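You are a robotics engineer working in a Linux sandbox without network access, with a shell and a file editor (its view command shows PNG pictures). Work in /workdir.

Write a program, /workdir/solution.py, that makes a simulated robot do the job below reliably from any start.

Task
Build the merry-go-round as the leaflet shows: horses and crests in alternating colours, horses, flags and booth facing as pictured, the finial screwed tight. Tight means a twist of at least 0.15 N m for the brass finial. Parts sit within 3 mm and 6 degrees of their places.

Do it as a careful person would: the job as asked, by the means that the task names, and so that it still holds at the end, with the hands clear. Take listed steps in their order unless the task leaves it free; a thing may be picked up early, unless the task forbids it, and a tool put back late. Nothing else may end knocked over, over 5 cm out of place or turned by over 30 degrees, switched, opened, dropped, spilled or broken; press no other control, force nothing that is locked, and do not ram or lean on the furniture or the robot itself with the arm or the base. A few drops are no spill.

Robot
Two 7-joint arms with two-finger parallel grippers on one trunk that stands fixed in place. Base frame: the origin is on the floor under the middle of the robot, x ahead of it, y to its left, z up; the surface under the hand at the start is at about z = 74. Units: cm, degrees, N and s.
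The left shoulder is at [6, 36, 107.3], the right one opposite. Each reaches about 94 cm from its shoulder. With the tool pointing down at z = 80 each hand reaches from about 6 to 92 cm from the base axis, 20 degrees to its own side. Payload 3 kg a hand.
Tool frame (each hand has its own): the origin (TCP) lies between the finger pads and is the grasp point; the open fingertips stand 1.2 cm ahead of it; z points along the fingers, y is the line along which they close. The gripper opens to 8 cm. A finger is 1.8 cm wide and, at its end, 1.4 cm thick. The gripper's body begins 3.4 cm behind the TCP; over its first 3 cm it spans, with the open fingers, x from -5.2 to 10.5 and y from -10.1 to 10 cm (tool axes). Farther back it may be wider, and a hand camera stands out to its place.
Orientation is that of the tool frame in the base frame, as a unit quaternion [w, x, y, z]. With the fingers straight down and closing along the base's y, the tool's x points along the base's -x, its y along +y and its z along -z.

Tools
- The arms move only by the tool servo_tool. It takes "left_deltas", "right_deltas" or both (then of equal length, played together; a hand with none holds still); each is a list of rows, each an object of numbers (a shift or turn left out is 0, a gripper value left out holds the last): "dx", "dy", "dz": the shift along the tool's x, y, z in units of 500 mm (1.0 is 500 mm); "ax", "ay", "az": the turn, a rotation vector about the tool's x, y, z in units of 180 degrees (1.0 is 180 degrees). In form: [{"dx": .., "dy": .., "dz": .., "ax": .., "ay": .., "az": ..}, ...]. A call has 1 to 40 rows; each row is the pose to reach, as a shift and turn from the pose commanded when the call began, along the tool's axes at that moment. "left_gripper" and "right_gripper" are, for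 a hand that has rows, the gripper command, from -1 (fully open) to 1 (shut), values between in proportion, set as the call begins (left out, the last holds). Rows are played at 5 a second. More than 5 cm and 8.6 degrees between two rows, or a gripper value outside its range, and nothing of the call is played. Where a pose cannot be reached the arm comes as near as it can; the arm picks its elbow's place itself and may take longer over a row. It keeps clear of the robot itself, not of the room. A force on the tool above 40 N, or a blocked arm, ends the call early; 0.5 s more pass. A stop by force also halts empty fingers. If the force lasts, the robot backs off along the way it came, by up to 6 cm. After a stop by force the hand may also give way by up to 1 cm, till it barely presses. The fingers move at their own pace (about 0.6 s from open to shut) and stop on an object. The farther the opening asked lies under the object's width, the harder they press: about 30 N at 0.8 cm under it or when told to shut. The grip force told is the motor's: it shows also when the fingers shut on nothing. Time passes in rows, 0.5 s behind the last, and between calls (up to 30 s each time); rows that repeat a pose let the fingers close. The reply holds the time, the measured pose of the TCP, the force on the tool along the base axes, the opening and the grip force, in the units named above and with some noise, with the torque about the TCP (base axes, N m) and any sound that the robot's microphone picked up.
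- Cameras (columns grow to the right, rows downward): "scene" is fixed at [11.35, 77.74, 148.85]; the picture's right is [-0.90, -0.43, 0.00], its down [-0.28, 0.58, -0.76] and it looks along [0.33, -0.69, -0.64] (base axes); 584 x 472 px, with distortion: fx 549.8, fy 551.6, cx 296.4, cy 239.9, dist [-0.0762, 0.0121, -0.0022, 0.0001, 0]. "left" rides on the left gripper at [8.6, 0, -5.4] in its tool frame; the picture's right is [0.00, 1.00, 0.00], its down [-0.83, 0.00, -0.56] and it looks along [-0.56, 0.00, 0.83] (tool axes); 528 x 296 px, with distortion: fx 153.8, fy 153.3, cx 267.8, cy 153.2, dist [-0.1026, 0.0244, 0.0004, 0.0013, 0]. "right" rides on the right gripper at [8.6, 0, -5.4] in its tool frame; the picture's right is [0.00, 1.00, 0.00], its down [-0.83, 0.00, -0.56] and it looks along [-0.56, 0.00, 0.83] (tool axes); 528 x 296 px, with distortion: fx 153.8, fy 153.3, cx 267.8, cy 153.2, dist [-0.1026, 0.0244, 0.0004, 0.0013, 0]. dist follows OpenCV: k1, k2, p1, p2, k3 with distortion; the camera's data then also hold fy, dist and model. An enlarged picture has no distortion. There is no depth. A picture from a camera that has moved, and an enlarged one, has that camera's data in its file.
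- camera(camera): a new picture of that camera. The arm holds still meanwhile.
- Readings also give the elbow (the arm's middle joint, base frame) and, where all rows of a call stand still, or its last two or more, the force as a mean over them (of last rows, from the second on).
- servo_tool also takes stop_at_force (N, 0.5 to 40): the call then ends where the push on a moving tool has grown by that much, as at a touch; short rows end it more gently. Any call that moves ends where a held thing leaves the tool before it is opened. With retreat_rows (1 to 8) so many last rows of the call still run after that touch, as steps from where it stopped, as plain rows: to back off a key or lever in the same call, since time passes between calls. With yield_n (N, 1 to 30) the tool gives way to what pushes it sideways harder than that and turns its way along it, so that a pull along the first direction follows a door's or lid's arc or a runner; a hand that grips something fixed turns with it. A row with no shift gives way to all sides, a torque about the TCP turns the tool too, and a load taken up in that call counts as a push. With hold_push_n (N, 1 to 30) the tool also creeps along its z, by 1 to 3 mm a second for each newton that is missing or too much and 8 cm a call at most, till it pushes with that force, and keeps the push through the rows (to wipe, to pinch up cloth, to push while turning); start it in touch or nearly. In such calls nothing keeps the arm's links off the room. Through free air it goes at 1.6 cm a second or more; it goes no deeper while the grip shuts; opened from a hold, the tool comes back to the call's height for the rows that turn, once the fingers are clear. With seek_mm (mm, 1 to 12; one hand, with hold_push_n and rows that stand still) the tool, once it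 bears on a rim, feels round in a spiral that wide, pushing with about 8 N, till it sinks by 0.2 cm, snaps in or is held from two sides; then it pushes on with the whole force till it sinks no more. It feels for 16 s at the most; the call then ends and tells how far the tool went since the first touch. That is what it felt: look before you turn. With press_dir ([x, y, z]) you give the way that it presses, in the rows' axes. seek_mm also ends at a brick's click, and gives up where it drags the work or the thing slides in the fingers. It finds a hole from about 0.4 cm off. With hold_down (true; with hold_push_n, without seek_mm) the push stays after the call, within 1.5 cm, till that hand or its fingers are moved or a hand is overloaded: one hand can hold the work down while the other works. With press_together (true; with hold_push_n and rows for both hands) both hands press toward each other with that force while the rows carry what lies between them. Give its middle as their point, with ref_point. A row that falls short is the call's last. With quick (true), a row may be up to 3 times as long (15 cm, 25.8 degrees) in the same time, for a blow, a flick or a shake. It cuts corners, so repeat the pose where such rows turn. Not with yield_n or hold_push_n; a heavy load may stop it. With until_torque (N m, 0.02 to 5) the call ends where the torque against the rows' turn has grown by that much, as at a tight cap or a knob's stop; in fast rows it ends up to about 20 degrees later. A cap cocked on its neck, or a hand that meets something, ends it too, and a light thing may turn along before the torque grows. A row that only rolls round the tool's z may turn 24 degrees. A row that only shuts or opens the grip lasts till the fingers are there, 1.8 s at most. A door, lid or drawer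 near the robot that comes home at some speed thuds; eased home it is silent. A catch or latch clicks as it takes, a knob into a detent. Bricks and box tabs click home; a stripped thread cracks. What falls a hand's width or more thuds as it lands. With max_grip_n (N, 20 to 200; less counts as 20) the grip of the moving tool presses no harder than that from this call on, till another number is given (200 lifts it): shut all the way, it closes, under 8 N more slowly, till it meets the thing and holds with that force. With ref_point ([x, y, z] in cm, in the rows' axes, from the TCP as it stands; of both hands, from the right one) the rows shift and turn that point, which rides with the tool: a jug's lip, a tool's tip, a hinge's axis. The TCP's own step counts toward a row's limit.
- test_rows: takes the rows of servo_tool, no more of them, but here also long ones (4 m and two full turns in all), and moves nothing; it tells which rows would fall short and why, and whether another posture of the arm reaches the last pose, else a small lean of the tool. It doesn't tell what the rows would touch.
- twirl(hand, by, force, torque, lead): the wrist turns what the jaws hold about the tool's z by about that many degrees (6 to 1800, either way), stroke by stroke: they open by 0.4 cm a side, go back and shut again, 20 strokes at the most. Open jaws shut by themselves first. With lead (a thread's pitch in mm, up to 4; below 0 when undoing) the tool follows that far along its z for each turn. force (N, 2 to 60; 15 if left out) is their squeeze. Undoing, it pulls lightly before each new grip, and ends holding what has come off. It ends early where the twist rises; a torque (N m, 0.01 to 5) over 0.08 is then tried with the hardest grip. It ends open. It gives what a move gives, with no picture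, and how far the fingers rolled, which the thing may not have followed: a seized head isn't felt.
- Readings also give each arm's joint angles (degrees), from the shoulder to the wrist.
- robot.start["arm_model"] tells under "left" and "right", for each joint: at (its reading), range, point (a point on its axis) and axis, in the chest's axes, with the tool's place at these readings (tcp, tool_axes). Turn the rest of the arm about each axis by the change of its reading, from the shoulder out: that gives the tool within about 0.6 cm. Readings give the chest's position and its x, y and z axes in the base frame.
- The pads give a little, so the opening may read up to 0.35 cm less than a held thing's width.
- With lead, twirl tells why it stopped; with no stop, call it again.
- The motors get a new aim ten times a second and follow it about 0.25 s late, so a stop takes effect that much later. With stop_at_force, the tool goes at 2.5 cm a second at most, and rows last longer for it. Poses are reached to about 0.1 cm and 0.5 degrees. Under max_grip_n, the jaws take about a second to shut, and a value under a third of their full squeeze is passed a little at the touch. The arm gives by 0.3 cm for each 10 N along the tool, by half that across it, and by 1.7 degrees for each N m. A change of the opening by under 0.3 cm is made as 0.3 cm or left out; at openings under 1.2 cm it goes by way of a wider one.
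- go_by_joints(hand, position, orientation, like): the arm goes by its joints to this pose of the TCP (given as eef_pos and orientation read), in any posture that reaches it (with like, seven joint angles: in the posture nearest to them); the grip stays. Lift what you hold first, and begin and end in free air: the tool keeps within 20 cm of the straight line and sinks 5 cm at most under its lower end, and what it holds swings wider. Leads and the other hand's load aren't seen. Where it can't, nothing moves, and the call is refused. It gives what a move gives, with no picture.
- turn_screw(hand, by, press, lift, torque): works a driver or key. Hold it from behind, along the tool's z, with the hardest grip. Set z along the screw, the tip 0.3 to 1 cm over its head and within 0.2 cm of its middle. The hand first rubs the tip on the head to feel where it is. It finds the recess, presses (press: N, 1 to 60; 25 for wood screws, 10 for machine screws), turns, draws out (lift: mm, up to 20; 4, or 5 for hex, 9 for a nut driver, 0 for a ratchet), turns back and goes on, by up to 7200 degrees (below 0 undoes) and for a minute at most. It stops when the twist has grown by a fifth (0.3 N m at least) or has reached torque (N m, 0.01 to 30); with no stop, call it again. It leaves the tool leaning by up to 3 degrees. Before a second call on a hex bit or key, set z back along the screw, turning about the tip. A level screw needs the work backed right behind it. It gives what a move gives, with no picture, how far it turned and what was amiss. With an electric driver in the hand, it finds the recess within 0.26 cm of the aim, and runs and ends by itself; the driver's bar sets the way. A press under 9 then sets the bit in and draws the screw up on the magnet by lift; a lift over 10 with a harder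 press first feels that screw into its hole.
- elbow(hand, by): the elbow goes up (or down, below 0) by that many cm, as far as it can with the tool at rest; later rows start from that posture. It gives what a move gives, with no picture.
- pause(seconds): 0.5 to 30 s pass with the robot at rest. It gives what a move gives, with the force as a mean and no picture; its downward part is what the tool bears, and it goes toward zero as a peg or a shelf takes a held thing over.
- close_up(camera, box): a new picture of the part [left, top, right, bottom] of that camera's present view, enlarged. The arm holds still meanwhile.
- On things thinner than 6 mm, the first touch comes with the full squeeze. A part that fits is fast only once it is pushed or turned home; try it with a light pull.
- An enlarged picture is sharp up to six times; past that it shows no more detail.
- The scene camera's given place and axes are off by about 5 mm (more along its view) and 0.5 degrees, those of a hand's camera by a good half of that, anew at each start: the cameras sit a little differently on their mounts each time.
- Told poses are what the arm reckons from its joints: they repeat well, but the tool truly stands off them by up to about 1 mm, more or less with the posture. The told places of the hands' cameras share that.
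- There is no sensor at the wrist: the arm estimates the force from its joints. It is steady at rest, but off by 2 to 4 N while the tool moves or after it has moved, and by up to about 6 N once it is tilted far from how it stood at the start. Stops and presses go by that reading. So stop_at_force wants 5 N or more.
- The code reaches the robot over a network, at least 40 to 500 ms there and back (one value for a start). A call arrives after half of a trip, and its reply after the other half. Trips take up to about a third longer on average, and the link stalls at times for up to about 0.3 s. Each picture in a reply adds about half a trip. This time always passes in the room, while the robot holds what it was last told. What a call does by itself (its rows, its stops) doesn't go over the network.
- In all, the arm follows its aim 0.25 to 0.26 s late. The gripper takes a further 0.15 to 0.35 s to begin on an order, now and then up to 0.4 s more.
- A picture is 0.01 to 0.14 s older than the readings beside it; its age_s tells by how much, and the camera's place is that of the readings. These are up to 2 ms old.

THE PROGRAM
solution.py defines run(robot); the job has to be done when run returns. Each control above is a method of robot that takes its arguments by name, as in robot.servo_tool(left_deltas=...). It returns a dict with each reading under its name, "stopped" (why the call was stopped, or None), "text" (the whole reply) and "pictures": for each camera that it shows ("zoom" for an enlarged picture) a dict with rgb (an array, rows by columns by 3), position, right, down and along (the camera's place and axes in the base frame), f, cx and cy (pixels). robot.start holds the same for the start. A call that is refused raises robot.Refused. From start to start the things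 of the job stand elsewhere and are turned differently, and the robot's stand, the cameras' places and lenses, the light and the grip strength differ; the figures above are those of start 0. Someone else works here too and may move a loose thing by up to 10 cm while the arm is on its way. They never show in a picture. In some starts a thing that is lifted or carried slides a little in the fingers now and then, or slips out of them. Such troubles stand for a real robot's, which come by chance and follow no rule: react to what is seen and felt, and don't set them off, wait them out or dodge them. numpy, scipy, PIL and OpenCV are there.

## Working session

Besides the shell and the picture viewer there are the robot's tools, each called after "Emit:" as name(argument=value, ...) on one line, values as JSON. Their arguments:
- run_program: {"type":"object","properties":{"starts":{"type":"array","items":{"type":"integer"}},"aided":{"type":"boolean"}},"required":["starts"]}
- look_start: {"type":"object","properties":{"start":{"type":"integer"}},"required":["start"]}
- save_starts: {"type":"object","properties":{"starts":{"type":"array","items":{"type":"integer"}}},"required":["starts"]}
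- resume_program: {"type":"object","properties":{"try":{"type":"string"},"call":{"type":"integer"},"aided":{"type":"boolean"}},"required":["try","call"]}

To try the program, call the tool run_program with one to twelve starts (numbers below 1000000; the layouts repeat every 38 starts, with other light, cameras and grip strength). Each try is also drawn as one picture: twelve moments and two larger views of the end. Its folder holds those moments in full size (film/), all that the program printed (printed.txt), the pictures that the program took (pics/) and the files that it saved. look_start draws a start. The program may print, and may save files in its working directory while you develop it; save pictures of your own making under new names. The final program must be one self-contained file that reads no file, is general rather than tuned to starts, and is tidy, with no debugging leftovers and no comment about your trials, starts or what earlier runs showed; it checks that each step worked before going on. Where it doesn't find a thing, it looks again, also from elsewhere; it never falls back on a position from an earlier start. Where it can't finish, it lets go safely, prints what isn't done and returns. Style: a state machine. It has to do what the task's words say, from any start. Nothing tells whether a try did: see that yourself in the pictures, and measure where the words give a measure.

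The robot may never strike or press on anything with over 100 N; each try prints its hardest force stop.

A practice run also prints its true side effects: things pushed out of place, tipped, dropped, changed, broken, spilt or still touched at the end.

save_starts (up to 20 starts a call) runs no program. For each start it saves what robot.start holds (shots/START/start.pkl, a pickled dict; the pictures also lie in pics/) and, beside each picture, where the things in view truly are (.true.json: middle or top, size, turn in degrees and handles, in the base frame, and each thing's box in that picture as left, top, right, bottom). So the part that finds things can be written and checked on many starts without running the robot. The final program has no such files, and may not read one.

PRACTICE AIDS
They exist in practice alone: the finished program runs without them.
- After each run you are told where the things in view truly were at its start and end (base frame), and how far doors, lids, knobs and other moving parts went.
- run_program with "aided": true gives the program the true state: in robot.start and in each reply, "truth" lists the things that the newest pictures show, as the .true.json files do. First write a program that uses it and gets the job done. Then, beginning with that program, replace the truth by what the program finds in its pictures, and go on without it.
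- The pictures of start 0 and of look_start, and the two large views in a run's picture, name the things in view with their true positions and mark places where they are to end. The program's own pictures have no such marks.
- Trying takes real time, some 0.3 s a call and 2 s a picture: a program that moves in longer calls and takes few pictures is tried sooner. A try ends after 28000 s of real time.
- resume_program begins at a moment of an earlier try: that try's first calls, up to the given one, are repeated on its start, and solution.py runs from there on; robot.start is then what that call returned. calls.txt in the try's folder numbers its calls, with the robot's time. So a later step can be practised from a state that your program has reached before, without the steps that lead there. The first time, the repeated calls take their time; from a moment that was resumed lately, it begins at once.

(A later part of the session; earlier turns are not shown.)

```bash
cd /workdir; cat src/00_head.py src/10_geo.py src/15_parts.py
```

```text
"""Builds the toy merry-go-round of the leaflet with two arms and their hand cameras.

Every part has a small model. Parts are found by colour, and their poses are measured by fitting
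the models' edges to enlarged pictures: before each grasp, in the hand over the seat, and again
once let go. A state machine takes the parts to their seats in the leaflet's order.

Lengths are in cm and angles in degrees. A pose is a 4 x 4 matrix. A part's frame has its origin
in the middle of its underside, with z up and x to the right as one looks at its front.
"""
from contextlib import suppress
from dataclasses import dataclass, field, replace
from enum import Enum, auto
from functools import cached_property, lru_cache
from itertools import islice, product

import cv2
import numpy as np
from scipy.ndimage import gaussian_filter1d, maximum_filter
from scipy.spatial import Delaunay, cKDTree
from scipy.spatial.transform import Rotation


# ---------------------------------------------------------------- poses

def shift(x=0.0, y=0.0, z=0.0):
    pose = np.eye(4)
    pose[:3, 3] = x, y, z
    return pose


def turn(x=0.0, y=0.0, z=0.0):
    """The turn by a rotation vector in degrees."""
    pose = np.eye(4)
    pose[:3, :3] = cv2.Rodrigues(np.radians([x, y, z], dtype=float))[0]
    return pose


def twist(six):
    return shift(*six[:3]) @ turn(*six[3:])


def untwist(pose):
    return np.r_[pose[:3, 3], Rotation.from_matrix(pose[:3, :3]).as_rotvec(degrees=True)]


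def inv(pose):
    return np.linalg.inv(pose)


def carry(pose, points):
    return np.asarray(points, float) @ pose[:3, :3].T + pose[:3, 3]


def standing(x, y, z, yaw=0.0):
    return shift(x, y, z) @ turn(z=yaw)


def raised(pose, by):
    return shift(z=by) @ pose


def yaw_of(pose):
    return float(np.degrees(np.arctan2(pose[1, 0], pose[0, 0])))


def tilt_of(pose):
    return float(np.degrees(np.arccos(np.clip(pose[2, 2], -1, 1))))


def lies(pose):
    return tilt_of(pose) > 45


def apart(pose, other):
    """The distance and the angle between two poses."""
    step = untwist(inv(pose) @ other)
    return norm(step[:3]), norm(step[3:])


def near(pose, other, distance, angle):
    return bool(np.all(np.array(apart(pose, other)) <= (distance, angle)))


def wrap(angle, period=360.0):
    return (angle + period / 2) % period - period / 2


def norm(vector):
    return float(np.linalg.norm(vector))


def unit(vectors):
    return vectors / np.maximum(np.linalg.norm(vectors, axis=-1, keepdims=True), 1e-12)


def grid(*axes):
    return np.stack(np.meshgrid(*axes, indexing="ij"), -1).reshape(-1, len(axes)).astype(float)


# ---------------------------------------------------------------- shapes

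# Hues as log(red / green), log(blue / green); thin or blurred patches look paler.
PAINTS = {
    "red": [(0.45, 0.0), (0.62, -0.2), (0.75, 0.0), (1.0, 0.0)],
    "yellow": [(0.17, -0.58), (0.23, -0.8), (0.24, -1.05)], "green": [(-0.26, -0.47)],
    "teal": [(-0.25, -0.06), (-0.55, -0.02), (-0.85, 0.0)], "blue": [(-0.08, 0.22), (-0.25, 0.42), (-0.5, 0.58)],
    "brown": [(0.4, -0.42), (0.45, -0.72), (0.55, -1.0)],
    "wood": [(0.145, -0.275), (0.08, -0.16)], "grey": [(0.0, -0.02)],
}
PAINT = {name: number for number, name in enumerate(PAINTS)}


class Shape:
    """Triangles that hide what is behind them, and the edges and dabs of paint that may show.

    An edge has two ends, the normals of the two faces at it, and a weight for the case that both
    faces are seen; on the outline of the shape it always counts in full.
    """

    def __init__(self, triangles=(), ends=(), normals=(), crease=(), dabs=(), paints=()):
        self.triangles = np.reshape(triangles, (-1, 3, 3)).astype(float)
        self.ends = np.reshape(ends, (-1, 2, 3)).astype(float)
        self.normals = np.reshape(normals, (-1, 2, 3)).astype(float)
        self.crease = np.array(crease, float)
        self.dabs = np.reshape(dabs, (-1, 3)).astype(float)
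        self.paints = np.array(paints, int)

    def __add__(self, other):
        return joined([self, other])

    def at(self, pose):
        return Shape(carry(pose, self.triangles), carry(pose, self.ends),
                     self.normals @ pose[:3, :3].T, self.crease, carry(pose, self.dabs), self.paints)

    def lowest(self, pose):
        return float(carry(pose, self.triangles)[..., 2].min())

    @cached_property
    def skin(self):
        """Points all over the surface, about half a centimetre apart."""
        points = [np.zeros((0, 3))]
        for a, b, c in self.triangles:
            count = int(max(norm(b - a), norm(c - a), norm(c - b)) / 0.3) + 1
            shares = grid(*[np.linspace(0, 1, count + 1)] * 2)
            points.append(a + shares[shares.sum(1) < 1.001] @ np.array([b - a, c - a]))
        points = np.concatenate(points)
        points = points[np.argsort(-np.linalg.norm(points - points.mean(0), axis=1))]
        return points[np.unique(np.floor(points / 0.45 + 0.3), axis=0, return_index=True)[1]]

    @cached_property
    def middle(self):
        corners = self.triangles.reshape(-1, 3)
        return (corners.min(0) + corners.max(0)) / 2

    @cached_property
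    def radius(self):
        return float(np.linalg.norm(self.triangles - self.middle, axis=2).max())


def joined(shapes):
    shapes = [Shape(), *shapes]
    return Shape(*(np.concatenate([getattr(shape, key) for shape in shapes])
                   for key in ("triangles", "ends", "normals", "crease", "dabs", "paints")))


def sixfold(shape):
    return joined(shape.at(turn(z=60 * k)) for k in range(6))


def ring(radius, count=48, start=0.0):
    angles = np.radians(start + np.arange(count) * 360 / count)
    return radius * np.c_[np.cos(angles), np.sin(angles)]


def hexagon(across_flats):
    """With corners on the y axis."""
    return ring(across_flats / np.sqrt(3), 6, 30)


def rectangle(x0, x1, y0, y1):
    return np.array([[x0, y0], [x1, y0], [x1, y1], [x0, y1]], float)


def centred(width, depth):
    return rectangle(-width / 2, width / 2, -depth / 2, depth / 2)


def mirrored(right_half):
    return [*right_half, *((-x, z) for x, z in reversed(right_half) if x)]


def filled(outline, z):
    corners = outline[Delaunay(outline, qhull_options="QJ").simplices]
    contour = outline.astype(np.float32)
    corners = corners[[cv2.pointPolygonTest(contour, tuple(c.mean(0)), False) > 0 for c in corners]]
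    return np.concatenate([corners, np.full((len(corners), 3, 1), z)], axis=2)


def loft(*levels, crease=1.0):
    """A body through anticlockwise outlines at rising heights, given as (outline, z)."""
    rings = np.array([np.c_[outline, np.full(len(outline), z)] for outline, z in levels])
    after = np.roll(rings, -1, axis=1)
    sides = unit(np.cross(after[1:] - rings[:-1], rings[1:] - after[:-1]))
    up = np.broadcast_to([0.0, 0.0, 1.0], rings[:1].shape)
    bands = np.concatenate([-up, sides, up])
    ends = np.concatenate([np.stack([rings, after], 2), np.stack([rings[:-1], rings[1:]], 2)])
    normals = np.concatenate([np.stack([bands[:-1], bands[1:]], 2),
                              np.stack([np.roll(sides, 1, axis=1), sides], 2)]).reshape(-1, 2, 3)
    triangles = [np.stack([rings[:-1], after[:-1], after[1:]], 2).reshape(-1, 3, 3),
                 np.stack([rings[:-1], after[1:], rings[1:]], 2).reshape(-1, 3, 3),
                 filled(*levels[0]), filled(*levels[-1])]
    sharp = (normals[:, 0] * normals[:, 1]).sum(1) < 0.85
    return Shape(np.concatenate(triangles), ends, normals, sharp * crease)


def prism(outline, z0, z1, crease=1.0):
    return loft((outline, z0), (outline, z1), crease=crease)


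def lathe(*profile, count=32, crease=1.0):
    return loft(*((ring(radius, count), z) for radius, z in profile), crease=crease)


def line(outline, z=0.0, closed=True):
    """A line drawn on a face that looks up."""
    points = np.c_[outline, np.full(len(outline), z)]
    ends = np.stack([points, np.roll(points, -1, axis=0)], 1)[:None if closed else -1]
    return Shape((), ends, np.broadcast_to([0.0, 0.0, 1.0], ends.shape), np.ones(len(ends)))


def dabs(paint, places, z=0.0):
    return Shape(dabs=np.c_[places, np.full(len(places), z)], paints=[PAINT[paint]] * len(places))


def cut_out(outline, thickness, face):
    """A flat upright piece with an outline in x and z, painted alike on both faces."""
    front = face.at(shift(z=thickness / 2))
    body = prism(np.array(outline, float), -thickness / 2, thickness / 2)
    return (body + front + front.at(np.diag([1.0, 1.0, -1.0, 1.0]))).at(turn(x=90))


def socket(length, width, height, wall=0.32, bevel=0.125):
    """Four walls round an opening of that length and width, bevelled on the inside."""
    def wall_piece(span, inner):
        section = np.array([[inner, 0], [inner + wall, 0], [inner + wall, height],
                            [inner + bevel, height], [inner, height - bevel]])
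        return prism(section, -span / 2, span / 2, crease=0.5).at(turn(x=90))

    side, end = wall_piece(length + 2 * wall, width / 2), wall_piece(width, length / 2)
    return side.at(turn(z=90)) + side.at(turn(z=-90)) + end + end.at(turn(z=180))


# ---------------------------------------------------------------- the parts

def pointing_down(x, y, z, yaw=0.0, lean=0.0):
    """The tool at a point, its camera towards -x at yaw 0; a lean lowers the camera."""
    return standing(x, y, z, yaw) @ turn(y=180 - lean)


@dataclass
class Grip:
    """The tool's pose in a part's frame."""
    pose: np.ndarray
    width: float
    cost: float
    loose: bool              # it serves only to stand the part up
    grazes: bool = False     # the fingers all but touch the table


def grips(point, width, yaws, leans=(0,), backs=(0.0,), loose=False):
    """Grips with the pads' middle at a point, or drawn back from it to keep off the table."""
    return [Grip(pointing_down(*point, yaw, lean) @ shift(z=-0.4 - back), width,
                 abs(lean) / 40 + 2 * back, loose) for yaw, lean, back in product(yaws, leans, backs)]


def lengthwise(length):
    """Loose grips on both ends of a part that lies on its side."""
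    return [Grip(turn(x=-90) @ grip.pose, length, grip.cost, True)
            for grip in grips((0, -length / 2, 0), length, BY_FACES, (-40, -20, 0, 20), (0, 0.6))]


def by_edges(x, z, width, thickness, leans, loose=False):
    """Grips on a flat part that lies on its face."""
    def offset(yaw, lean):
        reach = 0.45 * (1 + abs(np.cos(np.radians(lean))) + abs(np.sin(np.radians(lean))))
        return np.sign(lean * (yaw - 180)) * (reach + 0.1 - thickness / 2)

    return [Grip(pointing_down(x, offset(yaw, lean), z, yaw, lean) @ shift(z=-0.4), width, 3.0, loose, True)
            for yaw in BY_ENDS for lean in leans]


def booth_grips():
    """Grips on the walls or on the eaves, also off centre to keep off the table when the booth lies."""
    return [Grip(standing(0, 0, z, yaw) @ pointing_down(-np.sign(lean) * out, 0, 0, 0, lean) @ shift(z=-0.4),
                 width + eaves, abs(lean) / 40 + 2 * out + eaves, abs(lean) == 90)
            for width, yaws in ((2.6, BY_ENDS), (2.0, BY_FACES)) for z, eaves in ((2.3, 0.0), (3.6, 0.4))
            for yaw, lean, out in product(yaws, (0, -90, *SLANTS, 90), (0, 0.4))]


def pole_grips(lean):
    """Grips on a flag's pole, so low that the finger comes away under the pennant."""
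    height = min(5.38 - 1.5 / np.sin(np.radians(abs(lean))), 3.6)
    return grips((-0.65, 0, height), 0.5, BY_ENDS, (lean,), (0, 0.4))


@dataclass(eq=False)
class Kind:
    """What is known of a sort of thing before it is seen."""
    name: str
    shape: Shape
    period: float = 360.0        # the turn after which it looks the same
    grips: list = field(default_factory=list)
    entry: float = 0.0           # how far above its seat it comes free
    holder: "Kind" = None
    falls: bool = False          # whether it can lie on its side
    doubts: tuple = (0,)         # turns after which it looks nearly the same
    marks: tuple = tuple(PAINTS)  # the paints by which it is looked for

    def rests(self):
        """Its poses at rest with its middle over the origin, the upright one first."""
        poses = [turn(x=tilt) @ shift(*-self.shape.middle) for tilt in (0, 88)[:1 + self.falls]]
        return [raised(pose, -self.shape.lowest(pose)) for pose in poses]

    def alike(self, pose):
        return [pose @ turn(z=angle) for angle in np.arange(0, 360, self.period)]

    def mistakable(self, pose):
        poses = [pose @ turn(z=angle) for angle in self.doubts]
        return [raised(other, self.shape.lowest(pose) - self.shape.lowest(other)) for other in poses]


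def plinth_shape():
    peg = loft((hexagon(2.0), 2.2), (hexagon(2.0), 5.6), (hexagon(1.7), 5.8), crease=0.4)
    sockets = [socket(2.64, 2.04, 0.98).at(BOOTH_SEAT)] + [socket(2.44, 0.44, 0.98).at(s) for s in FLAG_SEATS]
    lawn = [p for p in grid(np.linspace(-7, 7, 6), np.linspace(-7.5, 6.5, 6)) if norm(p) > 5]
    return (prism(rectangle(-8.48, 8.48, -11.48, 8.07), 0, 1.6, crease=0.5) + peg + joined(sockets)
            + lathe((4.23, 1.6), (4.23, 2.2), count=48) + dabs("wood", ring(3.2, 12), 2.2)
            + dabs("green", lawn + [(-2.8, -10.5), (-2.8, -9)], 1.6))


def disc_shape(radius, thickness, hub_radius, height, hole, paint, socket_shape):
    return (lathe((radius, 0), (radius, thickness), count=72) + sixfold(socket_shape)
            + lathe((hub_radius, thickness), (hub_radius, height)) + line(hexagon(hole), height)
            + dabs(paint, ring(hub_radius - 0.3, 12), height)
            + dabs(paint, ring(hub_radius, 12), (thickness + height) / 2)
            + dabs("wood", np.r_[ring(3.5, 6), ring(radius - 1, 6)], thickness))


def canopy_shape():
    slope = shift(5.8, 0, 0.4) @ turn(y=25.5)
    seam = line([(0, 0), (-4.85, 0)], closed=False).at(slope)
    stripe = dabs("red", [(-0.8, 0), (-2.5, 0)]).at(turn(z=15) @ slope)
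    return (lathe((5.8, 0), (5.8, 0.4), (1.4, 2.5), (1.4, 3.5), count=48) + line(ring(0.36, 12), 3.5)
            + sixfold(seam + seam.at(turn(z=30)) + stripe) + dabs("red", ring(0.9, 6), 3.5)
            + sixfold(dabs("grey", [(-0.8, 0), (-2.5, 0)]).at(turn(z=45) @ slope)))


def column_shape():
    head = loft((hexagon(1.6), 6.4), (hexagon(1.6), 7.7), (hexagon(1.25), 7.9), crease=0.6)
    bands = [lathe((1.71, z - 0.18), (1.71, z + 0.18)) for z in (2.0, 3.9, 5.8)]
    return (lathe((1.7, 0), (1.7, 6.4)) + head + joined(bands)
            + lathe((0.3, 7.9), (0.3, 11.0), (0.18, 11.1), count=12, crease=0)
            + joined(dabs("yellow", ring(1.7, 12), z) for z in (1.0, 2.95, 4.85))
            + dabs("yellow", ring(1.35, 6), 6.4))


def horse_shape(coat):
    outline = [
        (-0.45, 0), (0.45, 0), (0.6, 0.15), (0.6, 0.96), (0.3, 0.96), (0.3, 2.88), (0.97, 3.03),
        (1.75, 2.8), (1.63, 2.1), (1.94, 2.05), (2.07, 3.05), (1.42, 3.3), (1.48, 3.66),
        (1.79, 4.51), (2.21, 4.31), (2.43, 4.6), (1.58, 5.6), (1.48, 5.27), (1.34, 5.29),
        (0.87, 4.21), (0.3, 4.34), (0.3, 7.8), (-0.3, 7.8), (-0.3, 4.34), (-0.8, 4.25),
        (-1.38, 3.93), (-1.39, 4.01), (-1.95, 4.01), (-2.29, 3.23), (-2.09, 2.85), (-1.51, 3.51),
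        (-1.38, 3.25), (-1.67, 2.35), (-2.29, 1.79), (-2.07, 1.55), (-1.35, 2.08), (-0.72, 2.96),
        (-0.3, 2.89), (-0.3, 0.96), (-0.6, 0.96), (-0.6, 0.15)]
    hide = [(-1.0, 3.7), (-1.1, 3.2), (-1.3, 2.6), (-0.6, 3.25), (0, 3.1), (0.6, 3.25), (1.0, 3.5),
            (1.1, 3.9), (1.4, 4.4), (1.6, 4.8)]
    return cut_out(outline, 0.6, dabs(coat, hide) + dabs("yellow", [(0, z) for z in (2.1, 5.0, 5.7, 6.4, 7.1)]))


def crest_shape(paint):
    outline = mirrored([(0.85, 0), (1.0, 0.15), (1.0, 0.75), (3.2, 0.75), (3.2, 1.85), (3.07, 2.2),
                        (2.8, 2.42), (2.4, 2.5), (2.0, 2.42), (1.72, 2.25), (1.45, 2.67),
                        (1.03, 2.96), (0.55, 3.14), (0, 3.2)])
    oval = line(ring(1, 16) * (0.9, 0.76) + (0, 2.0)) + line([(-3.2, 0.96), (3.2, 0.96)], closed=False)
    ground = mirrored([(2.9, 1.2), (2.2, 1.2), (1.3, 1.17), (2.4, 2.1), (1.3, 2.2), (0.9, 2.7)])
    return cut_out(outline, 0.4, oval + dabs(paint, ground))


def flag_shape():
    outline = [(-1.1, 0), (1.1, 0), (1.2, 0.1), (1.2, 0.94), (-0.4, 0.94), (-0.4, 5.2), (2.1, 6.1),
               (-0.4, 7.0), (-0.4, 7.2), (-0.9, 7.2), (-0.9, 0.94), (-1.2, 0.94), (-1.2, 0.1)]
    return cut_out(outline, 0.4, line([(-0.4, 5.2), (-0.4, 7.0)], closed=False)
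                   + dabs("brown", [(0, 5.7), (0, 6.1), (0, 6.5), (0.6, 6.1), (1.2, 6.1)])
                   + dabs("yellow", [(-0.65, z) for z in (2, 3.5, 5, 6.5)]))


def booth_shape():
    body = prism(centred(2.6, 2.0), 0, 3.75) + loft((centred(3.0, 2.4), 3.75), (centred(1.2, 0.02), 4.75), crease=0.6)
    pane = grid((-0.5, 0, 0.5), (2.1, 2.4, 2.7))
    window = line(rectangle(-0.8, 0.8, 1.85, 2.95), 1) + dabs("blue", pane, 1)
    walls = dabs("grey", pane, -1) + dabs("grey", [(0, 1)], 1) + joined(
        dabs("grey", pane[::2], side).at(turn(y=90)) for side in (-1.3, 1.3))
    return (body + (window + walls).at(turn(x=90))
            + dabs("red", grid((-1.05, 0, 1.05), (-0.6, 0, 0.6)), 4.25) + dabs("red", centred(2.7, 2.05), 3.92))


def finial_shape():
    return (lathe((0.9, 0), (0.9, 0.9), count=24) + lathe((1.29, 0.9), (1.29, 1.9), count=24)
            + lathe((1.1, 1.9), (0.89, 2.3), (0.6, 2.53), (0.3, 2.62), count=24, crease=0.5)
            + lathe((0.3, 2.62), (0.3, 2.93), (0.08, 3.32), count=12, crease=0)
            + dabs("yellow", ring(0.9, 6), 0.4) + dabs("yellow", ring(1.29, 8), 1.4)
            + dabs("yellow", ring(0.89, 6), 2.3))


def mat_shape():
    inside, outside = np.linspace(-12, 12, 5), np.linspace(-10, 10, 3)
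    return (prism(centred(MAT_SIDE, MAT_SIDE), 0, MAT_HEIGHT, crease=0.3) + dabs("grey", grid(inside, inside), MAT_HEIGHT)
            + dabs("wood", np.r_[grid((-15.5, 15.5), outside), grid(outside, (-15.5, 15.5))]))


def leaflet_shape():
    plan = rectangle(9.4, 15.3, 1.3, 8.0)
    sheet = (prism(rectangle(-21, 21, 0, 29.7), -0.3, 0, crease=0.3) + line(plan)
             + dabs("green", [(12.3, 1.9), (14.6, 2), (-3, 2.4), (-17.5, 21.5), (-13.5, 21)])
             + dabs("grey", grid((-19.5, -10, 4.5, 19), (2, 6, 12))))
    return sheet.at(shift(z=0.7) @ turn(x=60)) + dabs("wood", grid(np.linspace(-18, 18, 7), (-2.5,)))


MAT_SIDE, MAT_HEIGHT = 27.6, 0.7
BOOTH_SEAT = shift(-6.2, -9.5, 1.6)
FLAG_SEATS = shift(6.0, -9.9, 1.6), shift(0.8, -9.9, 1.6)
HORSE_SEATS = [turn(z=60 * k) @ shift(0, -5.4, 0.6) for k in range(6)]
CREST_SEATS = [turn(z=60 * k) @ shift(0, -6.8, 0.5) for k in range(6)]
ALL_ROUND, BY_FLATS, BY_ENDS, BY_FACES = range(0, 360, 15), range(30, 360, 60), (90, 270), (0, 180)
SLANTS, STEEP = (*range(-65, -25, 5), *range(25, 70, 5)), (-65, -60, 45, 50, 55, 60, 65)

MAT = Kind("mat", mat_shape(), 90)
LEAFLET = Kind("leaflet", leaflet_shape())
HORSE_HOLDER = Kind("horse holder", socket(1.24, 0.64, 0.9), 180)
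CREST_HOLDER = Kind("crest holder", socket(2.04, 0.44, 0.7), 180)
FLAG_HOLDER = Kind("flag holder", socket(2.44, 0.44, 0.9), 180)
PLINTH = Kind("plinth", plinth_shape(), grips=grips((0, 0, 4.2), 2.0, BY_FLATS))
PLATFORM = Kind("platform", disc_shape(7.6, 0.6, 1.8, 2.2, 2.04, "red", HORSE_HOLDER.shape.at(HORSE_SEATS[0])),
                60, grips((0, 0, 1.7), 3.6, ALL_ROUND), entry=3.6)
DECK = Kind("upper deck", disc_shape(8.0, 0.5, 1.7, 1.6, 1.64, "yellow", CREST_HOLDER.shape.at(CREST_SEATS[0])),
            60, grips((0, 0, 1.55), 3.4, ALL_ROUND), entry=4.7)
CANOPY = Kind("canopy", canopy_shape(), 60, grips((0, 0, 3.4), 2.8, ALL_ROUND), entry=4.2)
COLUMN = Kind("column", column_shape(), 60,
              grips((0, 0, 7.6), 1.6, BY_FLATS) + grips((0, 0, 5.0), 3.4, ALL_ROUND, (45, 50, 55), loose=True),
              entry=1.4, falls=True, doubts=(0, 15, 30, 45))
HORSES = [Kind(f"{name} horse", horse_shape(coat),
               grips=grips((0, 0, 6.85), 0.6, BY_ENDS) + grips((0, 0, 6.9), 0.6, BY_ENDS, SLANTS)
               + by_edges(0, 6.9, 0.6, 0.6, STEEP) + by_edges(0, 6.9, 0.6, 0.6, (-90, 90), loose=True),
               entry=0.9, holder=HORSE_HOLDER, falls=True, doubts=(0, 180))
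          for name, coat in (("white", "grey"), ("brown", "brown"))]
CRESTS = [Kind(f"{paint} crest", crest_shape(paint), 180,
               grips((0, 0, 2.2), 0.4, BY_FACES) + grips((0, 0, 1.6), 6.4, BY_ENDS, loose=True)
               + grips((0, 0, 1.5), 6.4, BY_ENDS, SLANTS, (0.8,), loose=True)
               + by_edges(0, 1.7, 6.4, 0.4, (-90, *STEEP, 90), loose=True),
               entry=0.7, holder=CREST_HOLDER, falls=True) for paint in ("blue", "teal")]
FINIAL = Kind("finial", finial_shape(), 30,
              grips((0, 0, 1.45), 2.58, range(0, 360, 30)) + lengthwise(3.3)
              + grips((0, 0, 1.45), 2.58, BY_ENDS, (-90, *SLANTS, 90), (0, 0.2, 0.7), loose=True),
              entry=0.7, falls=True)
BOOTH = Kind("booth", booth_shape(), grips=booth_grips() + lengthwise(4.8),
             entry=1.0, falls=True, doubts=(0, 90, 180, 270), marks=("red",))
FLAG = Kind("flag", flag_shape(),
            grips=[grip for lean in SLANTS if abs(lean) >= 30 for grip in pole_grips(lean)]
            + by_edges(-0.65, 3.2, 0.5, 0.4, STEEP) + by_edges(-0.65, 3.2, 0.5, 0.4, (-90, 90), loose=True),
            entry=1.0, holder=FLAG_HOLDER, falls=True, doubts=(0, 180))

DISCS = PLATFORM, DECK, CANOPY

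# The kinds of one form, with their number, by the side of the plinth on which they are laid out.
KIT = {"left": [([MAT], 1), ([PLATFORM], 1), ([CANOPY], 1), (HORSES, 6)],
       "right": [([MAT], 1), ([DECK], 1), ([COLUMN], 1), (CRESTS, 6), ([FLAG], 2), ([BOOTH], 1), ([FINIAL], 1)]}


def family_of(kind):
    return next((kinds for kinds in (HORSES, CRESTS) if kind in kinds), [kind])
```

```bash
cd /workdir; cat src/20_fit.py src/30_arm.py
```

```text
# ---------------------------------------------------------------- pictures

FAINT_EDGE = 0.025


def hues(rgb):
    log = np.log(rgb.astype(np.float32) + 8)
    return log[..., ::2] - log[..., 1:2]


class View:
    """A picture with its lens, the pose of the hand that took it, and the camera's mount."""

    def __init__(self, picture, tool, mount, gap, cast=(0.0, 0.0)):
        self.rgb = np.ascontiguousarray(picture["rgb"])
        self.tool, self.mount, self.gap, self.cast = tool, mount, gap, np.float32(cast)
        self.focal = np.array([picture["f"], picture.get("fy", picture["f"])], float)
        self.centre = np.array([picture["cx"], picture["cy"]], float) - 0.5
        self.dist = np.array(picture.get("dist", np.zeros(5)), float)
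        self.size = np.array(self.rgb.shape[1::-1])

    @property
    def camera(self):
        return self.tool @ self.mount

    @cached_property
    def log(self):
        return np.log(cv2.GaussianBlur(self.rgb.astype(np.float32), (0, 0), 0.6) + 20)

    @cached_property
    def pyramid(self):
        """At halving sizes: two channels for the way that edges run, then one for each paint."""
        smooth = cv2.GaussianBlur(self.log, (0, 0), 0.6)
        grey = smooth.mean(2, keepdims=True)
        smooth = np.concatenate([grey, 1.7 * (smooth - grey)], axis=2)
        gx, gy = (cv2.Sobel(smooth, -1, *order, scale=0.125) for order in ((1, 0), (0, 1)))
        xx, xy, yy = (gx * gx).sum(2), (gx * gy).sum(2), (gy * gy).sum(2)
        edges = np.stack([xx - yy, 2 * xy], -1) / (xx + yy + 2 * FAINT_EDGE ** 2)[..., None]
        hue = hues(cv2.GaussianBlur(self.rgb, (0, 0), 0.7)) - self.cast
        off = np.stack([np.min([((hue - np.float32(h)) ** 2).sum(2) for h in samples], axis=0)
                        for samples in PAINTS.values()], -1)
        likeness = np.exp((off.min(2, keepdims=True) - off) / 0.02)
        levels = [np.concatenate([edges, likeness / likeness.sum(2, keepdims=True)], axis=2)]
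        while len(levels) < 6:
            levels.append(cv2.pyrDown(levels[-1]))
        return levels

    def scale(self, point):
        """Pixels for each centimetre at a point."""
        return self.focal[0] / max(norm(carry(inv(self.camera), point)), 1.0)

    def level(self, point, blur):
        return int(np.clip(np.round(np.log2(max(blur * self.scale(point), 1))), 0, 5))

    def feature(self, level, pixels, channels):
        image = self.pyramid[level]
        column, row = np.moveaxis(np.rint(pixels / 2 ** level).astype(int), -1, 0)
        return image[np.clip(row, 0, len(image) - 1), np.clip(column, 0, image.shape[1] - 1), channels]

    def project(self, points):
        in_camera = carry(inv(self.camera), points)
        flat = in_camera[..., :2] / np.maximum(in_camera[..., 2:], 1e-3)
        if self.dist.any():
            k1, k2, p1, p2, _ = self.dist
            x, y = flat[..., 0], flat[..., 1]
            r2 = np.minimum(x * x + y * y, 6.0)
            gain = 1 + k1 * r2 + k2 * r2 * r2
            flat = np.stack([x * gain + 2 * p1 * x * y + p2 * (r2 + 2 * x * x),
                             y * gain + 2 * p2 * x * y + p1 * (r2 + 2 * y * y)], -1)
        return flat * self.focal + self.centre

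    def frames(self, points, margin=3):
        pixels = self.project(points)
        return ((pixels >= margin) & (pixels <= self.size - 1 - margin)).all(-1)

    def shows(self, points, triangles):
        """Which points are in the picture and not behind one of the triangles."""
        shown = self.frames(points)
        if shown.any() and len(triangles):
            to_camera = inv(self.camera)
            shown[shown] = ~hidden(carry(to_camera, points[shown]), carry(to_camera, triangles))
        return shown

    def sample(self, pixels):
        return cv2.remap(self.log, pixels.astype(np.float32), None, cv2.INTER_LINEAR,
                         borderMode=cv2.BORDER_REPLICATE)


def scene_view(picture):
    camera = shift(*picture["position"])
    camera[:3, :3] = Rotation.from_matrix(np.c_[picture["right"], picture["down"], picture["along"]]).as_matrix()
    return View(picture, camera, np.eye(4), None)


def is_low(view):
    """Whether a camera looks so flat over the table that it tells distances badly."""
    return view.camera[2, 2] > -0.6


def rib_shift(before, after, local):
    """By how much the ribs of the finial, held at a pose in the hand, have turned between two views."""
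    angles = np.radians(np.arange(-60, 60, 0.25))
    axis = carry(local, (0, 0, 1.4))
    points = np.array([axis + np.c_[1.27 * np.cos(angles), -1.27 * np.sin(angles), np.full(len(angles), z)]
                       for z in (-0.3, -0.1, 0.1, 0.3)])
    strips = [view.sample(view.project(carry(view.tool, points))).mean((0, 2)) for view in (before, after)]
    first, second = (strip - gaussian_filter1d(strip, 12) for strip in strips)
    return max(range(-8, 25), key=lambda step: first[40:-40] @ np.roll(second, -step)[40:-40]) / 4


def hidden(points, triangles):
    """Which points lie behind a triangle, all given in the camera's frame."""
    flat, corners = points[:, :2] / points[:, 2:], triangles[..., :2] / np.maximum(triangles[..., 2:], 1e-3)
    triangles = triangles[((corners.max(1) >= flat.min(0)) & (corners.min(1) <= flat.max(0))).all(1)]
    planes = np.cross(np.roll(triangles, -1, axis=1), np.roll(triangles, -2, axis=1))
    volume = (triangles[:, 0] * planes[:, 0]).sum(1)
    usable = np.abs(volume) > 1e-6
    planes = (planes[usable] / volume[usable, None, None]).astype(np.float32)
    nearer = (points - 0.06 * unit(points)).astype(np.float32)
    u, v, w = (nearer @ planes[:, k].T for k in range(3))
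    return ((np.minimum(np.minimum(u, v), w) > -1e-6) & (u + v + w > 1)).any(1)


# ---------------------------------------------------------------- fitting shapes to pictures

class Sight:
    """What a view shows of a shape at a pose: spots along its edges, and dabs of its paint."""

    STEP = 0.5

    def __init__(self, shape, pose, view, cover, spacing=4.0):
        self.view, self.pose = view, pose
        ends = carry(pose, shape.ends)
        rays = unit(ends.mean(1) - view.camera[:3, 3])
        facing = (shape.normals @ pose[:3, :3].T * rays[:, None]).sum(2) < 0
        weight = np.where(facing.all(1), shape.crease, facing.any(1))
        length = np.linalg.norm(np.diff(view.project(ends), axis=1)[:, 0], axis=1)
        counts = ((weight > 0) & (length > 0.7)) * np.clip(np.round(length / spacing), 1, 150).astype(int)
        edge = np.repeat(np.arange(len(counts)), counts)
        share = (np.arange(len(edge)) - np.repeat(np.cumsum(counts) - counts, counts) + 0.5) / counts[edge]
        along = ends[edge, 1] - ends[edge, 0]
        points = np.concatenate([ends[edge, 0] + share[:, None] * along, carry(pose, shape.dabs)])
        shown = view.shows(points, np.concatenate([carry(pose, shape.triangles), cover]))
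        on_edge, on_dab = shown[:len(edge)], shown[len(edge):]
        self.spots, self.dabs = points[:len(edge)][on_edge], points[len(edge):][on_dab]
        self.weight = (weight[edge] * np.minimum(length[edge] / counts[edge] / spacing, 1))[on_edge]
        self.paints = shape.paints[on_dab]
        self.pixels = view.project(self.spots)
        self.along = unit(view.project(self.spots + 0.01 * unit(along[on_edge])) - self.pixels)
        self.across = self.along[:, ::-1] * (-1, 1)

    def moves(self, points, poses):
        """How the points' pixels change as the shape takes each of these poses."""
        local = carry(inv(self.pose), points)
        return np.array([self.view.project(carry(pose, local)) for pose in poses]) - self.view.project(points)

    def match(self, nudged, steps, blur):
        """Sums of edge and paint likeness for steps in the parameters that nudge the pose so."""
        view, count = self.view, len(self.spots)
        points = np.concatenate([self.spots, self.dabs])
        if not len(points):
            return np.zeros((2, len(steps)))
        pixels = view.project(points) + np.tensordot(steps, self.moves(points, nudged) / NUDGE, 1)
        level = view.level(points.mean(0), blur)
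        x, y = self.across.T
        edges = (view.feature(level, pixels[:, :count], 0) @ (self.weight * (x * x - y * y))
                 + view.feature(level, pixels[:, :count], 1) @ (self.weight * 2 * x * y))
        paint = view.feature(max(level - 1, 0), pixels[:, count:], 2 + self.paints).sum(1)
        return np.array([edges * max(1, 2 ** level / 2.5), paint])

    def scan(self, reach):
        """Measures how strong an edge runs at each offset across the spots."""
        self.offsets = np.arange(-reach - 3, reach + 3.01, self.STEP)
        across = self.pixels[:, None] + self.offsets[:, None] * self.across[:, None]
        profile = sum(self.view.sample(across + side * self.along[:, None]) for side in (-1.5, 0, 1.5)) / 3
        slope = gaussian_filter1d(profile, 1.0, axis=1, order=1, mode="nearest") / self.STEP
        grey = slope.mean(2, keepdims=True)
        self.strength = np.sqrt(grey[..., 0] ** 2 + 3 * ((slope - grey) ** 2).sum(2))

    def nearest_edges(self, expected, width):
        """For each spot the offset of a clear edge near the expected one, and its clearness."""
        strength = self.strength
        peak = np.zeros(strength.shape, bool)
        peak[:, 1:-1] = (strength[:, 1:-1] > strength[:, :-2]) & (strength[:, 1:-1] >= strength[:, 2:])
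        clear = peak * strength ** 2 / (strength ** 2 + FAINT_EDGE ** 2)
        merit = clear * np.sqrt(strength) / (1 + ((self.offsets - expected[:, None]) / width) ** 2)
        rows, best = np.arange(len(peak)), np.clip(merit.argmax(1), 1, peak.shape[1] - 2)
        low, top, high = (strength[rows, best + k] for k in (-1, 0, 1))
        between = np.clip(0.5 * (low - high) / np.minimum(low - 2 * top + high, -1e-9), -0.5, 0.5)
        return self.offsets[best] + self.STEP * between, clear[rows, best]


NUDGE = 1e-3
RANDOM = np.random.default_rng(0)


@dataclass
class Fit:
    """Parameters that put a shape on its picture, with the shares of edges and paint that agree."""
    values: np.ndarray = None
    edges: float = 0.0
    paint: float = 0.0
    support: float = 0.0
    dabs: int = 0
    pose: np.ndarray = None

    @property
    def merit(self):
        paint = (self.paint * self.dabs + 0.5) / (self.dabs + 1)
        return (self.edges + 0.5 * paint) * self.support / (self.support + 10)

    @property
    def is_sure(self):
        return self.edges > 0.62 and self.merit > 0.9

    @property
    def is_fair(self):
        return self.edges > 0.42 and self.merit > 0.62


def best(fits):
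    return max(fits, key=lambda found: found.merit, default=Fit())


class Problem:
    """Shapes seen in views, as (shape, view, cover), whose poses follow from some parameters."""

    def __init__(self, sightings, poses_for, spread):
        self.sightings, self.poses_for, self.spread = sightings, poses_for, np.array(spread, float)

    def sights(self, values, spacing):
        """Each sight, with its poses for a small change of each parameter."""
        nudged = zip(*(self.poses_for(values + NUDGE * step) for step in np.eye(len(values))))
        return [(Sight(shape, pose, view, cover, spacing), poses)
                for (shape, view, cover), pose, poses in zip(self.sightings, self.poses_for(values), nudged)]

    def best_step(self, values, steps, blur, penalty=0.0):
        sights = self.sights(values, 6.0)
        edges, paint = sum(sight.match(nudged, steps, blur) for sight, nudged in sights)
        scores = (edges / (sum(sight.weight.sum() for sight, _ in sights) + 15)
                  + 0.6 * paint / (sum(len(sight.dabs) for sight, _ in sights) + 3) - penalty)
        return values + steps[scores.argmax()], float(scores.max())

    def search(self, values, spread):
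        """Narrows down on the best match by ever smaller random steps."""
        shape, view, _ = self.sightings[0]
        scale = view.scale(carry(self.poses_for(values)[0], shape.middle))
        spread = np.array(spread, float)
        while True:
            blur = 0.4 * norm(spread * np.repeat([1, np.radians(shape.radius) / 2], 3))
            steps = RANDOM.normal(size=(500, 6)) * spread * (np.arange(500) > 0)[:, None]
            values, _ = self.best_step(values, steps, blur, 0.003 * (((values + steps) / self.spread) ** 2).sum(1))
            spread *= 0.5
            if blur * scale < 2:
                return values

    def adjust(self, values, reaches=(4, 2.5, 2)):
        """Draws the spots onto the edges near them by robust least squares."""
        for reach in reaches:
            sights = [(sight, nudged) for sight, nudged in self.sights(values, 4.0) if len(sight.spots)]
            if not sights:
                return Fit(values)
            slopes = np.concatenate([(s.moves(s.spots, nudged) * s.across).sum(2).T / NUDGE for s, nudged in sights])
            sights = [sight for sight, _ in sights]
            weight = np.concatenate([sight.weight for sight in sights])
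            cuts = np.cumsum([len(sight.spots) for sight in sights])[:-1]
            for sight in sights:
                sight.scan(reach)
            step = np.zeros(len(values))
            for width in reach / 2 * np.linspace(1, 0.5, 5):
                expected = slopes @ step
                offset, clear = np.concatenate(
                    [s.nearest_edges(e, width) for s, e in zip(sights, np.split(expected, cuts))], axis=1)
                trust = 0.5 * weight * clear / (1 + ((offset - expected) / (0.6 * width)) ** 2) ** 2
                step = np.linalg.solve(slopes.T @ (slopes * trust[:, None]) + np.diag(self.spread ** -2),
                                       slopes.T @ (trust * offset) - values / self.spread ** 2)
            values = values + step
        agreeing = (weight * clear * (np.abs(offset - slopes @ step) < 1)).sum()
        paint = np.concatenate([s.view.feature(0, s.view.project(s.dabs), 2 + s.paints) for s in sights])
        return Fit(values, agreeing / weight.sum(), paint.sum() / max(len(paint), 1), weight.sum(), len(paint))


def posing(sightings, pose, spread, frame=None):
    """The problem of one shape's pose, which may be off by a spread in the axes of a frame."""
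    frame = shift(*carry(pose, sightings[0][0].middle)) if frame is None else frame
    local = inv(frame) @ pose
    return Problem(sightings, lambda values: [frame @ twist(values) @ local] * len(sightings), spread)


def fit(sightings, pose, spread, frame=None, tries=2):
    """The best fit from the given pose and from searches round it."""
    if not sightings:
        return Fit()
    problem, start = posing(sightings, pose, spread, frame), np.zeros(6)
    fits = [problem.adjust(start)]
    while len(fits) <= tries and (len(fits) == 1 or max(f.edges for f in fits) < 0.7):
        fits.append(problem.adjust(problem.search(start, problem.spread)))
    found = best(fits)
    found.pose = problem.poses_for(found.values)[0]
    return found


# ---------------------------------------------------------------- arms

SIDE = {"left": 1, "right": -1}
MOUNT = shift(8.6, 0, -5.5) @ turn(y=-34.2) @ turn(z=90)
ARM_LENGTH = 71.8
EMPTY_GAP = 0.12
ROW_UNITS = np.array([50.0, 50.0, 50.0, 180.0, 180.0, 180.0])


def finger_boxes(gap):
    """Rounded boxes in the tool's frame, as (pose, half sizes, radius)."""
    pieces = ((0.9, 0.0, 1.42, -0.8, 1.29, 0.45), (1.05, 0.65, 2.15, -2.0, -0.5, 0.2),
              (1.05, 0.5, 2.75, -3.6, -1.8, 0.2))
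    return [(shift(0, side * (gap + y0 + y1) / 2, (z0 + z1) / 2), (x, (y1 - y0) / 2, (z1 - z0) / 2), radius)
            for side in (1, -1) for x, y0, y1, z0, z1, radius in pieces]


PALM = [(shift(z=-5.5), (2.3, 10.2, 2.1), 0.5), (shift(z=-8.25), (3.1, 10.2, 2.25), 0.5),
        (shift(-4.0, 0, -6.05), (1.35, 1.75, 1.95), 0.1)]
BRACKETS = [(shift(9.2, 0, -6.55) @ turn(y=-34.2), (1.15, 1.15, 2.15), 0.1),
            (shift(5.4, 0, -8.3) @ turn(y=-21), (3.0, 0.9, 0.9), 0.1),
            (shift(z=-17), (4.6, 4.6, 7.2), 2.0), (shift(0, 4.5, -13.5), (3.0, 4.5, 2.5), 1.0)]


def box_shape(boxes):
    return joined(prism(centred(2 * x, 2 * y), -z, z).at(pose) for pose, (x, y, z), _ in boxes)


@lru_cache
def hand_triangles(gap):
    return box_shape(finger_boxes(gap) + PALM).triangles


def pad_shape(gap):
    """The finger pads, whose edges show where the camera sits on the hand."""
    arc = ring(0.5, 12)[:4] + (0.4, 0.79)
    pad = prism(np.array(mirrored([(0.9, -0.44), *arc])), -gap / 2 - 0.925, -gap / 2 - 0.012, crease=0)
    seam = line([(0.45, gap / 2 + 0.925), (-0.79, gap / 2 + 0.925)], 0.9, closed=False)
    pad = pad.at(turn(x=90)) + seam.at(turn(y=90))
    shanks = box_shape([box for box in finger_boxes(gap) if box[0][2, 3] < 0])
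    return pad + pad.at(np.diag([1.0, -1.0, 1.0, 1.0])) + Shape(shanks.triangles)


def between(start, end, step, angle, long_way=False):
    """Poses from one to another, easing in and out, no farther apart than a step and an angle."""
    qz, qw = Rotation.from_matrix(end[:3, :3] @ start[:3, :3].T).as_quat()[2:]
    yaw = wrap(np.degrees(2 * np.arctan2(qz, qw)))
    lean = untwist(turn(z=-yaw) @ end @ inv(start))[3:]
    if long_way:
        yaw -= np.copysign(360, yaw)
    travel = end[:3, 3] - start[:3, 3]
    count = int(np.ceil(max(norm(travel) / step, (abs(yaw) + norm(lean)) / angle, 1)))
    speeds = np.r_[0.4, np.ones(count - 1), 0.6] if count > 1 else np.ones(1)
    poses = []
    for share in np.cumsum(speeds) / speeds.sum():
        pose = turn(z=share * yaw) @ turn(*(share * lean)) @ start
        pose[:3, 3] = start[:3, 3] + share * travel
        poses.append(pose)
    return poses


class Chain:
    """An arm's joints, to tell beforehand where it can go."""

    def __init__(self, model, chest):
        self.at, self.range = np.array(model["at"]), np.array(model["range"])
        self.points, self.axes = np.array(model["point"]), unit(np.array(model["axis"]))
        self.rest = shift(*model["tcp"])
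        self.rest[:3, :3] = Rotation.from_matrix(np.array(model["tool_axes"]).T).as_matrix()
        self.chest = chest
        tool, points, _ = self.forward(self.at)
        self.shoulder, self.wrist = points[1], carry(inv(tool), points[4])

    def forward(self, joints):
        """The tool's pose, and a point on each joint's axis with that axis."""
        frame, points, axes = self.chest, [], []
        for point, axis, angle in zip(self.points, self.axes, joints - self.at):
            points.append(carry(frame, point))
            axes.append(frame[:3, :3] @ axis)
            step = turn(*(axis * angle))
            step[:3, 3] = point - step[:3, :3] @ point
            frame = frame @ step
        return frame @ self.rest, np.array(points), np.array(axes)

    def stretch(self, tool):
        """How far the wrist stands from the shoulder, at the least, for a pose of the tool."""
        x, y, z = carry(inv(tool), self.shoulder)
        return float(np.hypot(np.hypot(x, y) - norm(self.wrist[:2]), z - self.wrist[2]))

    def reaches(self, *tools):
        return max(map(self.stretch, tools)) < ARM_LENGTH

    def follow(self, pose, joints):
        """The joint angles for a pose that the least motion leads to, or None."""
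        low, high = self.range.T
        for _ in range(12):
            tool, points, axes = self.forward(joints)
            error = np.r_[(pose[:3, 3] - tool[:3, 3]) / 30, np.radians(untwist(pose @ inv(tool))[3:])]
            if norm(error) < 0.005:
                return joints
            jacobian = np.c_[np.cross(axes, tool[:3, 3] - points) / 30, axes].T
            for _ in range(2):
                change = np.degrees(jacobian.T @ np.linalg.solve(jacobian @ jacobian.T + 1e-3 * np.eye(6), error))
                jacobian[:, ((joints <= low) & (change < 0)) | ((joints >= high) & (change > 0))] = 0
            joints = np.clip(joints + np.clip(change, -15, 15), low, high)
        return None

    def strain(self, joints):
        """Grows from zero as joints near their limits or the arm stretches out."""
        slack = np.minimum(joints - self.range[:, 0], self.range[:, 1] - joints)
        slack[3] = min(2 * slack[3], (joints[3] - 30) / 2)
        return float((np.maximum(1 - slack / 20, 0) ** 2).sum())

    def trace(self, poses, joints):
        """The joint angles at each pose of a path, or None if the arm cannot follow it."""
        postures = []
        for pose in poses:
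            joints = self.follow(pose, joints)
            if joints is None:
                return None
            postures.append(joints)
        return postures


class Dropped(Exception):
    """A part has left the fingers."""


class Arm:
    """One arm with its gripper and camera."""

    def __init__(self, robot, name, readings):
        self.robot, self.name, self.readings = robot, name, readings
        chest = shift(*readings["chest position"])
        chest[:3, :3] = np.array(readings["chest axes"]).T
        self.chain = Chain(robot.start["arm_model"][name], chest)
        self.lens = robot.start["pictures"][name]
        self.mount, self.cast = MOUNT, (0.0, 0.0)
        self.aim, self.load = self.pose, None

    def read(self, key):
        return np.array(self.readings[f"{self.name}_{key}"], float)

    @property
    def pose(self):
        pose = shift(*self.read("eef_pos"))
        pose[:3, :3] = Rotation.from_quat(np.roll(self.read("orientation"), -1)).as_matrix()
        return pose

    @property
    def joints(self):
        return self.read("joint angles")

    @property
    def gap(self):
        return float(self.read("finger_gap"))

    def call(self, control, **arguments):
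        reply = getattr(self.robot, control)(**arguments)
        self.readings.update(reply)
        if self.load and self.gap < EMPTY_GAP:
            self.aim = self.pose
            raise Dropped
        return reply

    def take(self, thing, local):
        self.load, thing.carrier, thing.local = thing, self, local

    def let_go(self, gap):
        if self.load:
            self.load.pass_to(None)
        self.load = None
        self.set_gap(gap)

    def act(self, control, **arguments):
        """Calls a control that moves the arm in its own way."""
        reply = self.call(control, hand=self.name, **arguments)
        self.aim = self.pose
        return reply

    def rows(self, poses):
        """Poses as the argument of a call. Its rows count from the last aim, and may turn past a half turn."""
        steps = [np.zeros(6)]
        for pose in poses:
            step = untwist(inv(self.aim) @ pose)
            steps.append(min(step, step - np.r_[0, 0, 0, 360 * unit(step[3:])], key=lambda s: norm(s - steps[-1])))
        keys = "dx", "dy", "dz", "ax", "ay", "az"
        return {f"{self.name}_deltas": [dict(zip(keys, (step / ROW_UNITS).tolist())) for step in steps[1:]]}

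    def can_follow(self, poses):
        with suppress(self.robot.Refused):
            return "every row is in reach" in self.robot.test_rows(**self.rows(poses[::-1 - len(poses) // 40][::-1]))
        return False

    def play(self, poses, gap=None, **options):
        """Goes through poses; tells why it stopped early, if it did."""
        while poses:
            count = next((i for i, pose in enumerate(poses) if i == 40 or apart(self.aim, pose)[1] > 165), len(poses))
            options.update(self.rows(poses[:count]))
            if gap is not None:
                options[f"{self.name}_gripper"] = float(np.clip(1 - gap / 4, -1, 1))
            stopped = self.call("servo_tool", **options)["stopped"]
            aim, poses = poses[count - 1], poses[count - 1:] if count < len(poses) else []
            self.aim = aim if not stopped and near(aim, self.pose, 0.12, 0.6) else self.pose
            if stopped or not near(aim, self.pose, 0.8, 4):
                return stopped or "fell short"
        return None

    def move(self, *stops, step=2.0, angle=6.0, **options):
        """Goes straight from stop to stop and comes to rest."""
        poses = [self.aim]
        for stop in stops:
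            poses += between(poses[-1], stop, step, angle)
        return self.play(poses[1:] + poses[-1:], **options)

    def set_gap(self, gap, **options):
        return self.play([self.aim] * 3, gap=gap, **options)

    def view_of(self, picture):
        """The camera's axes are told more finely than the tool's."""
        tool = self.pose
        axes = np.c_[picture["right"], picture["down"], picture["along"]]
        tool[:3, :3] = Rotation.from_matrix(axes @ MOUNT[:3, :3].T).as_matrix()
        return View(picture, tool, self.mount, self.gap, self.cast)

    def look(self):
        return self.view_of(self.call("camera", camera=self.name)["pictures"][self.name])

    def look_closely(self, points, margin=1.15):
        """An enlarged picture that holds these points of the base frame."""
        wide = View(self.lens, self.pose, self.mount, self.gap)
        pixels = np.clip(wide.project(np.reshape(points, (-1, 3))), 0, wide.size)
        low, high = pixels.min(0), pixels.max(0)
        half = wide.size / 2 * np.clip(margin * ((high - low) / wide.size).max(), 1 / 6, 0.8)
        middle = np.clip((low + high) / 2, half, wide.size - half)
        box = np.round(np.r_[middle - half, middle + half]).astype(int).tolist()
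        return self.view_of(self.call("close_up", camera=self.name, box=box)["pictures"]["zoom"])
```

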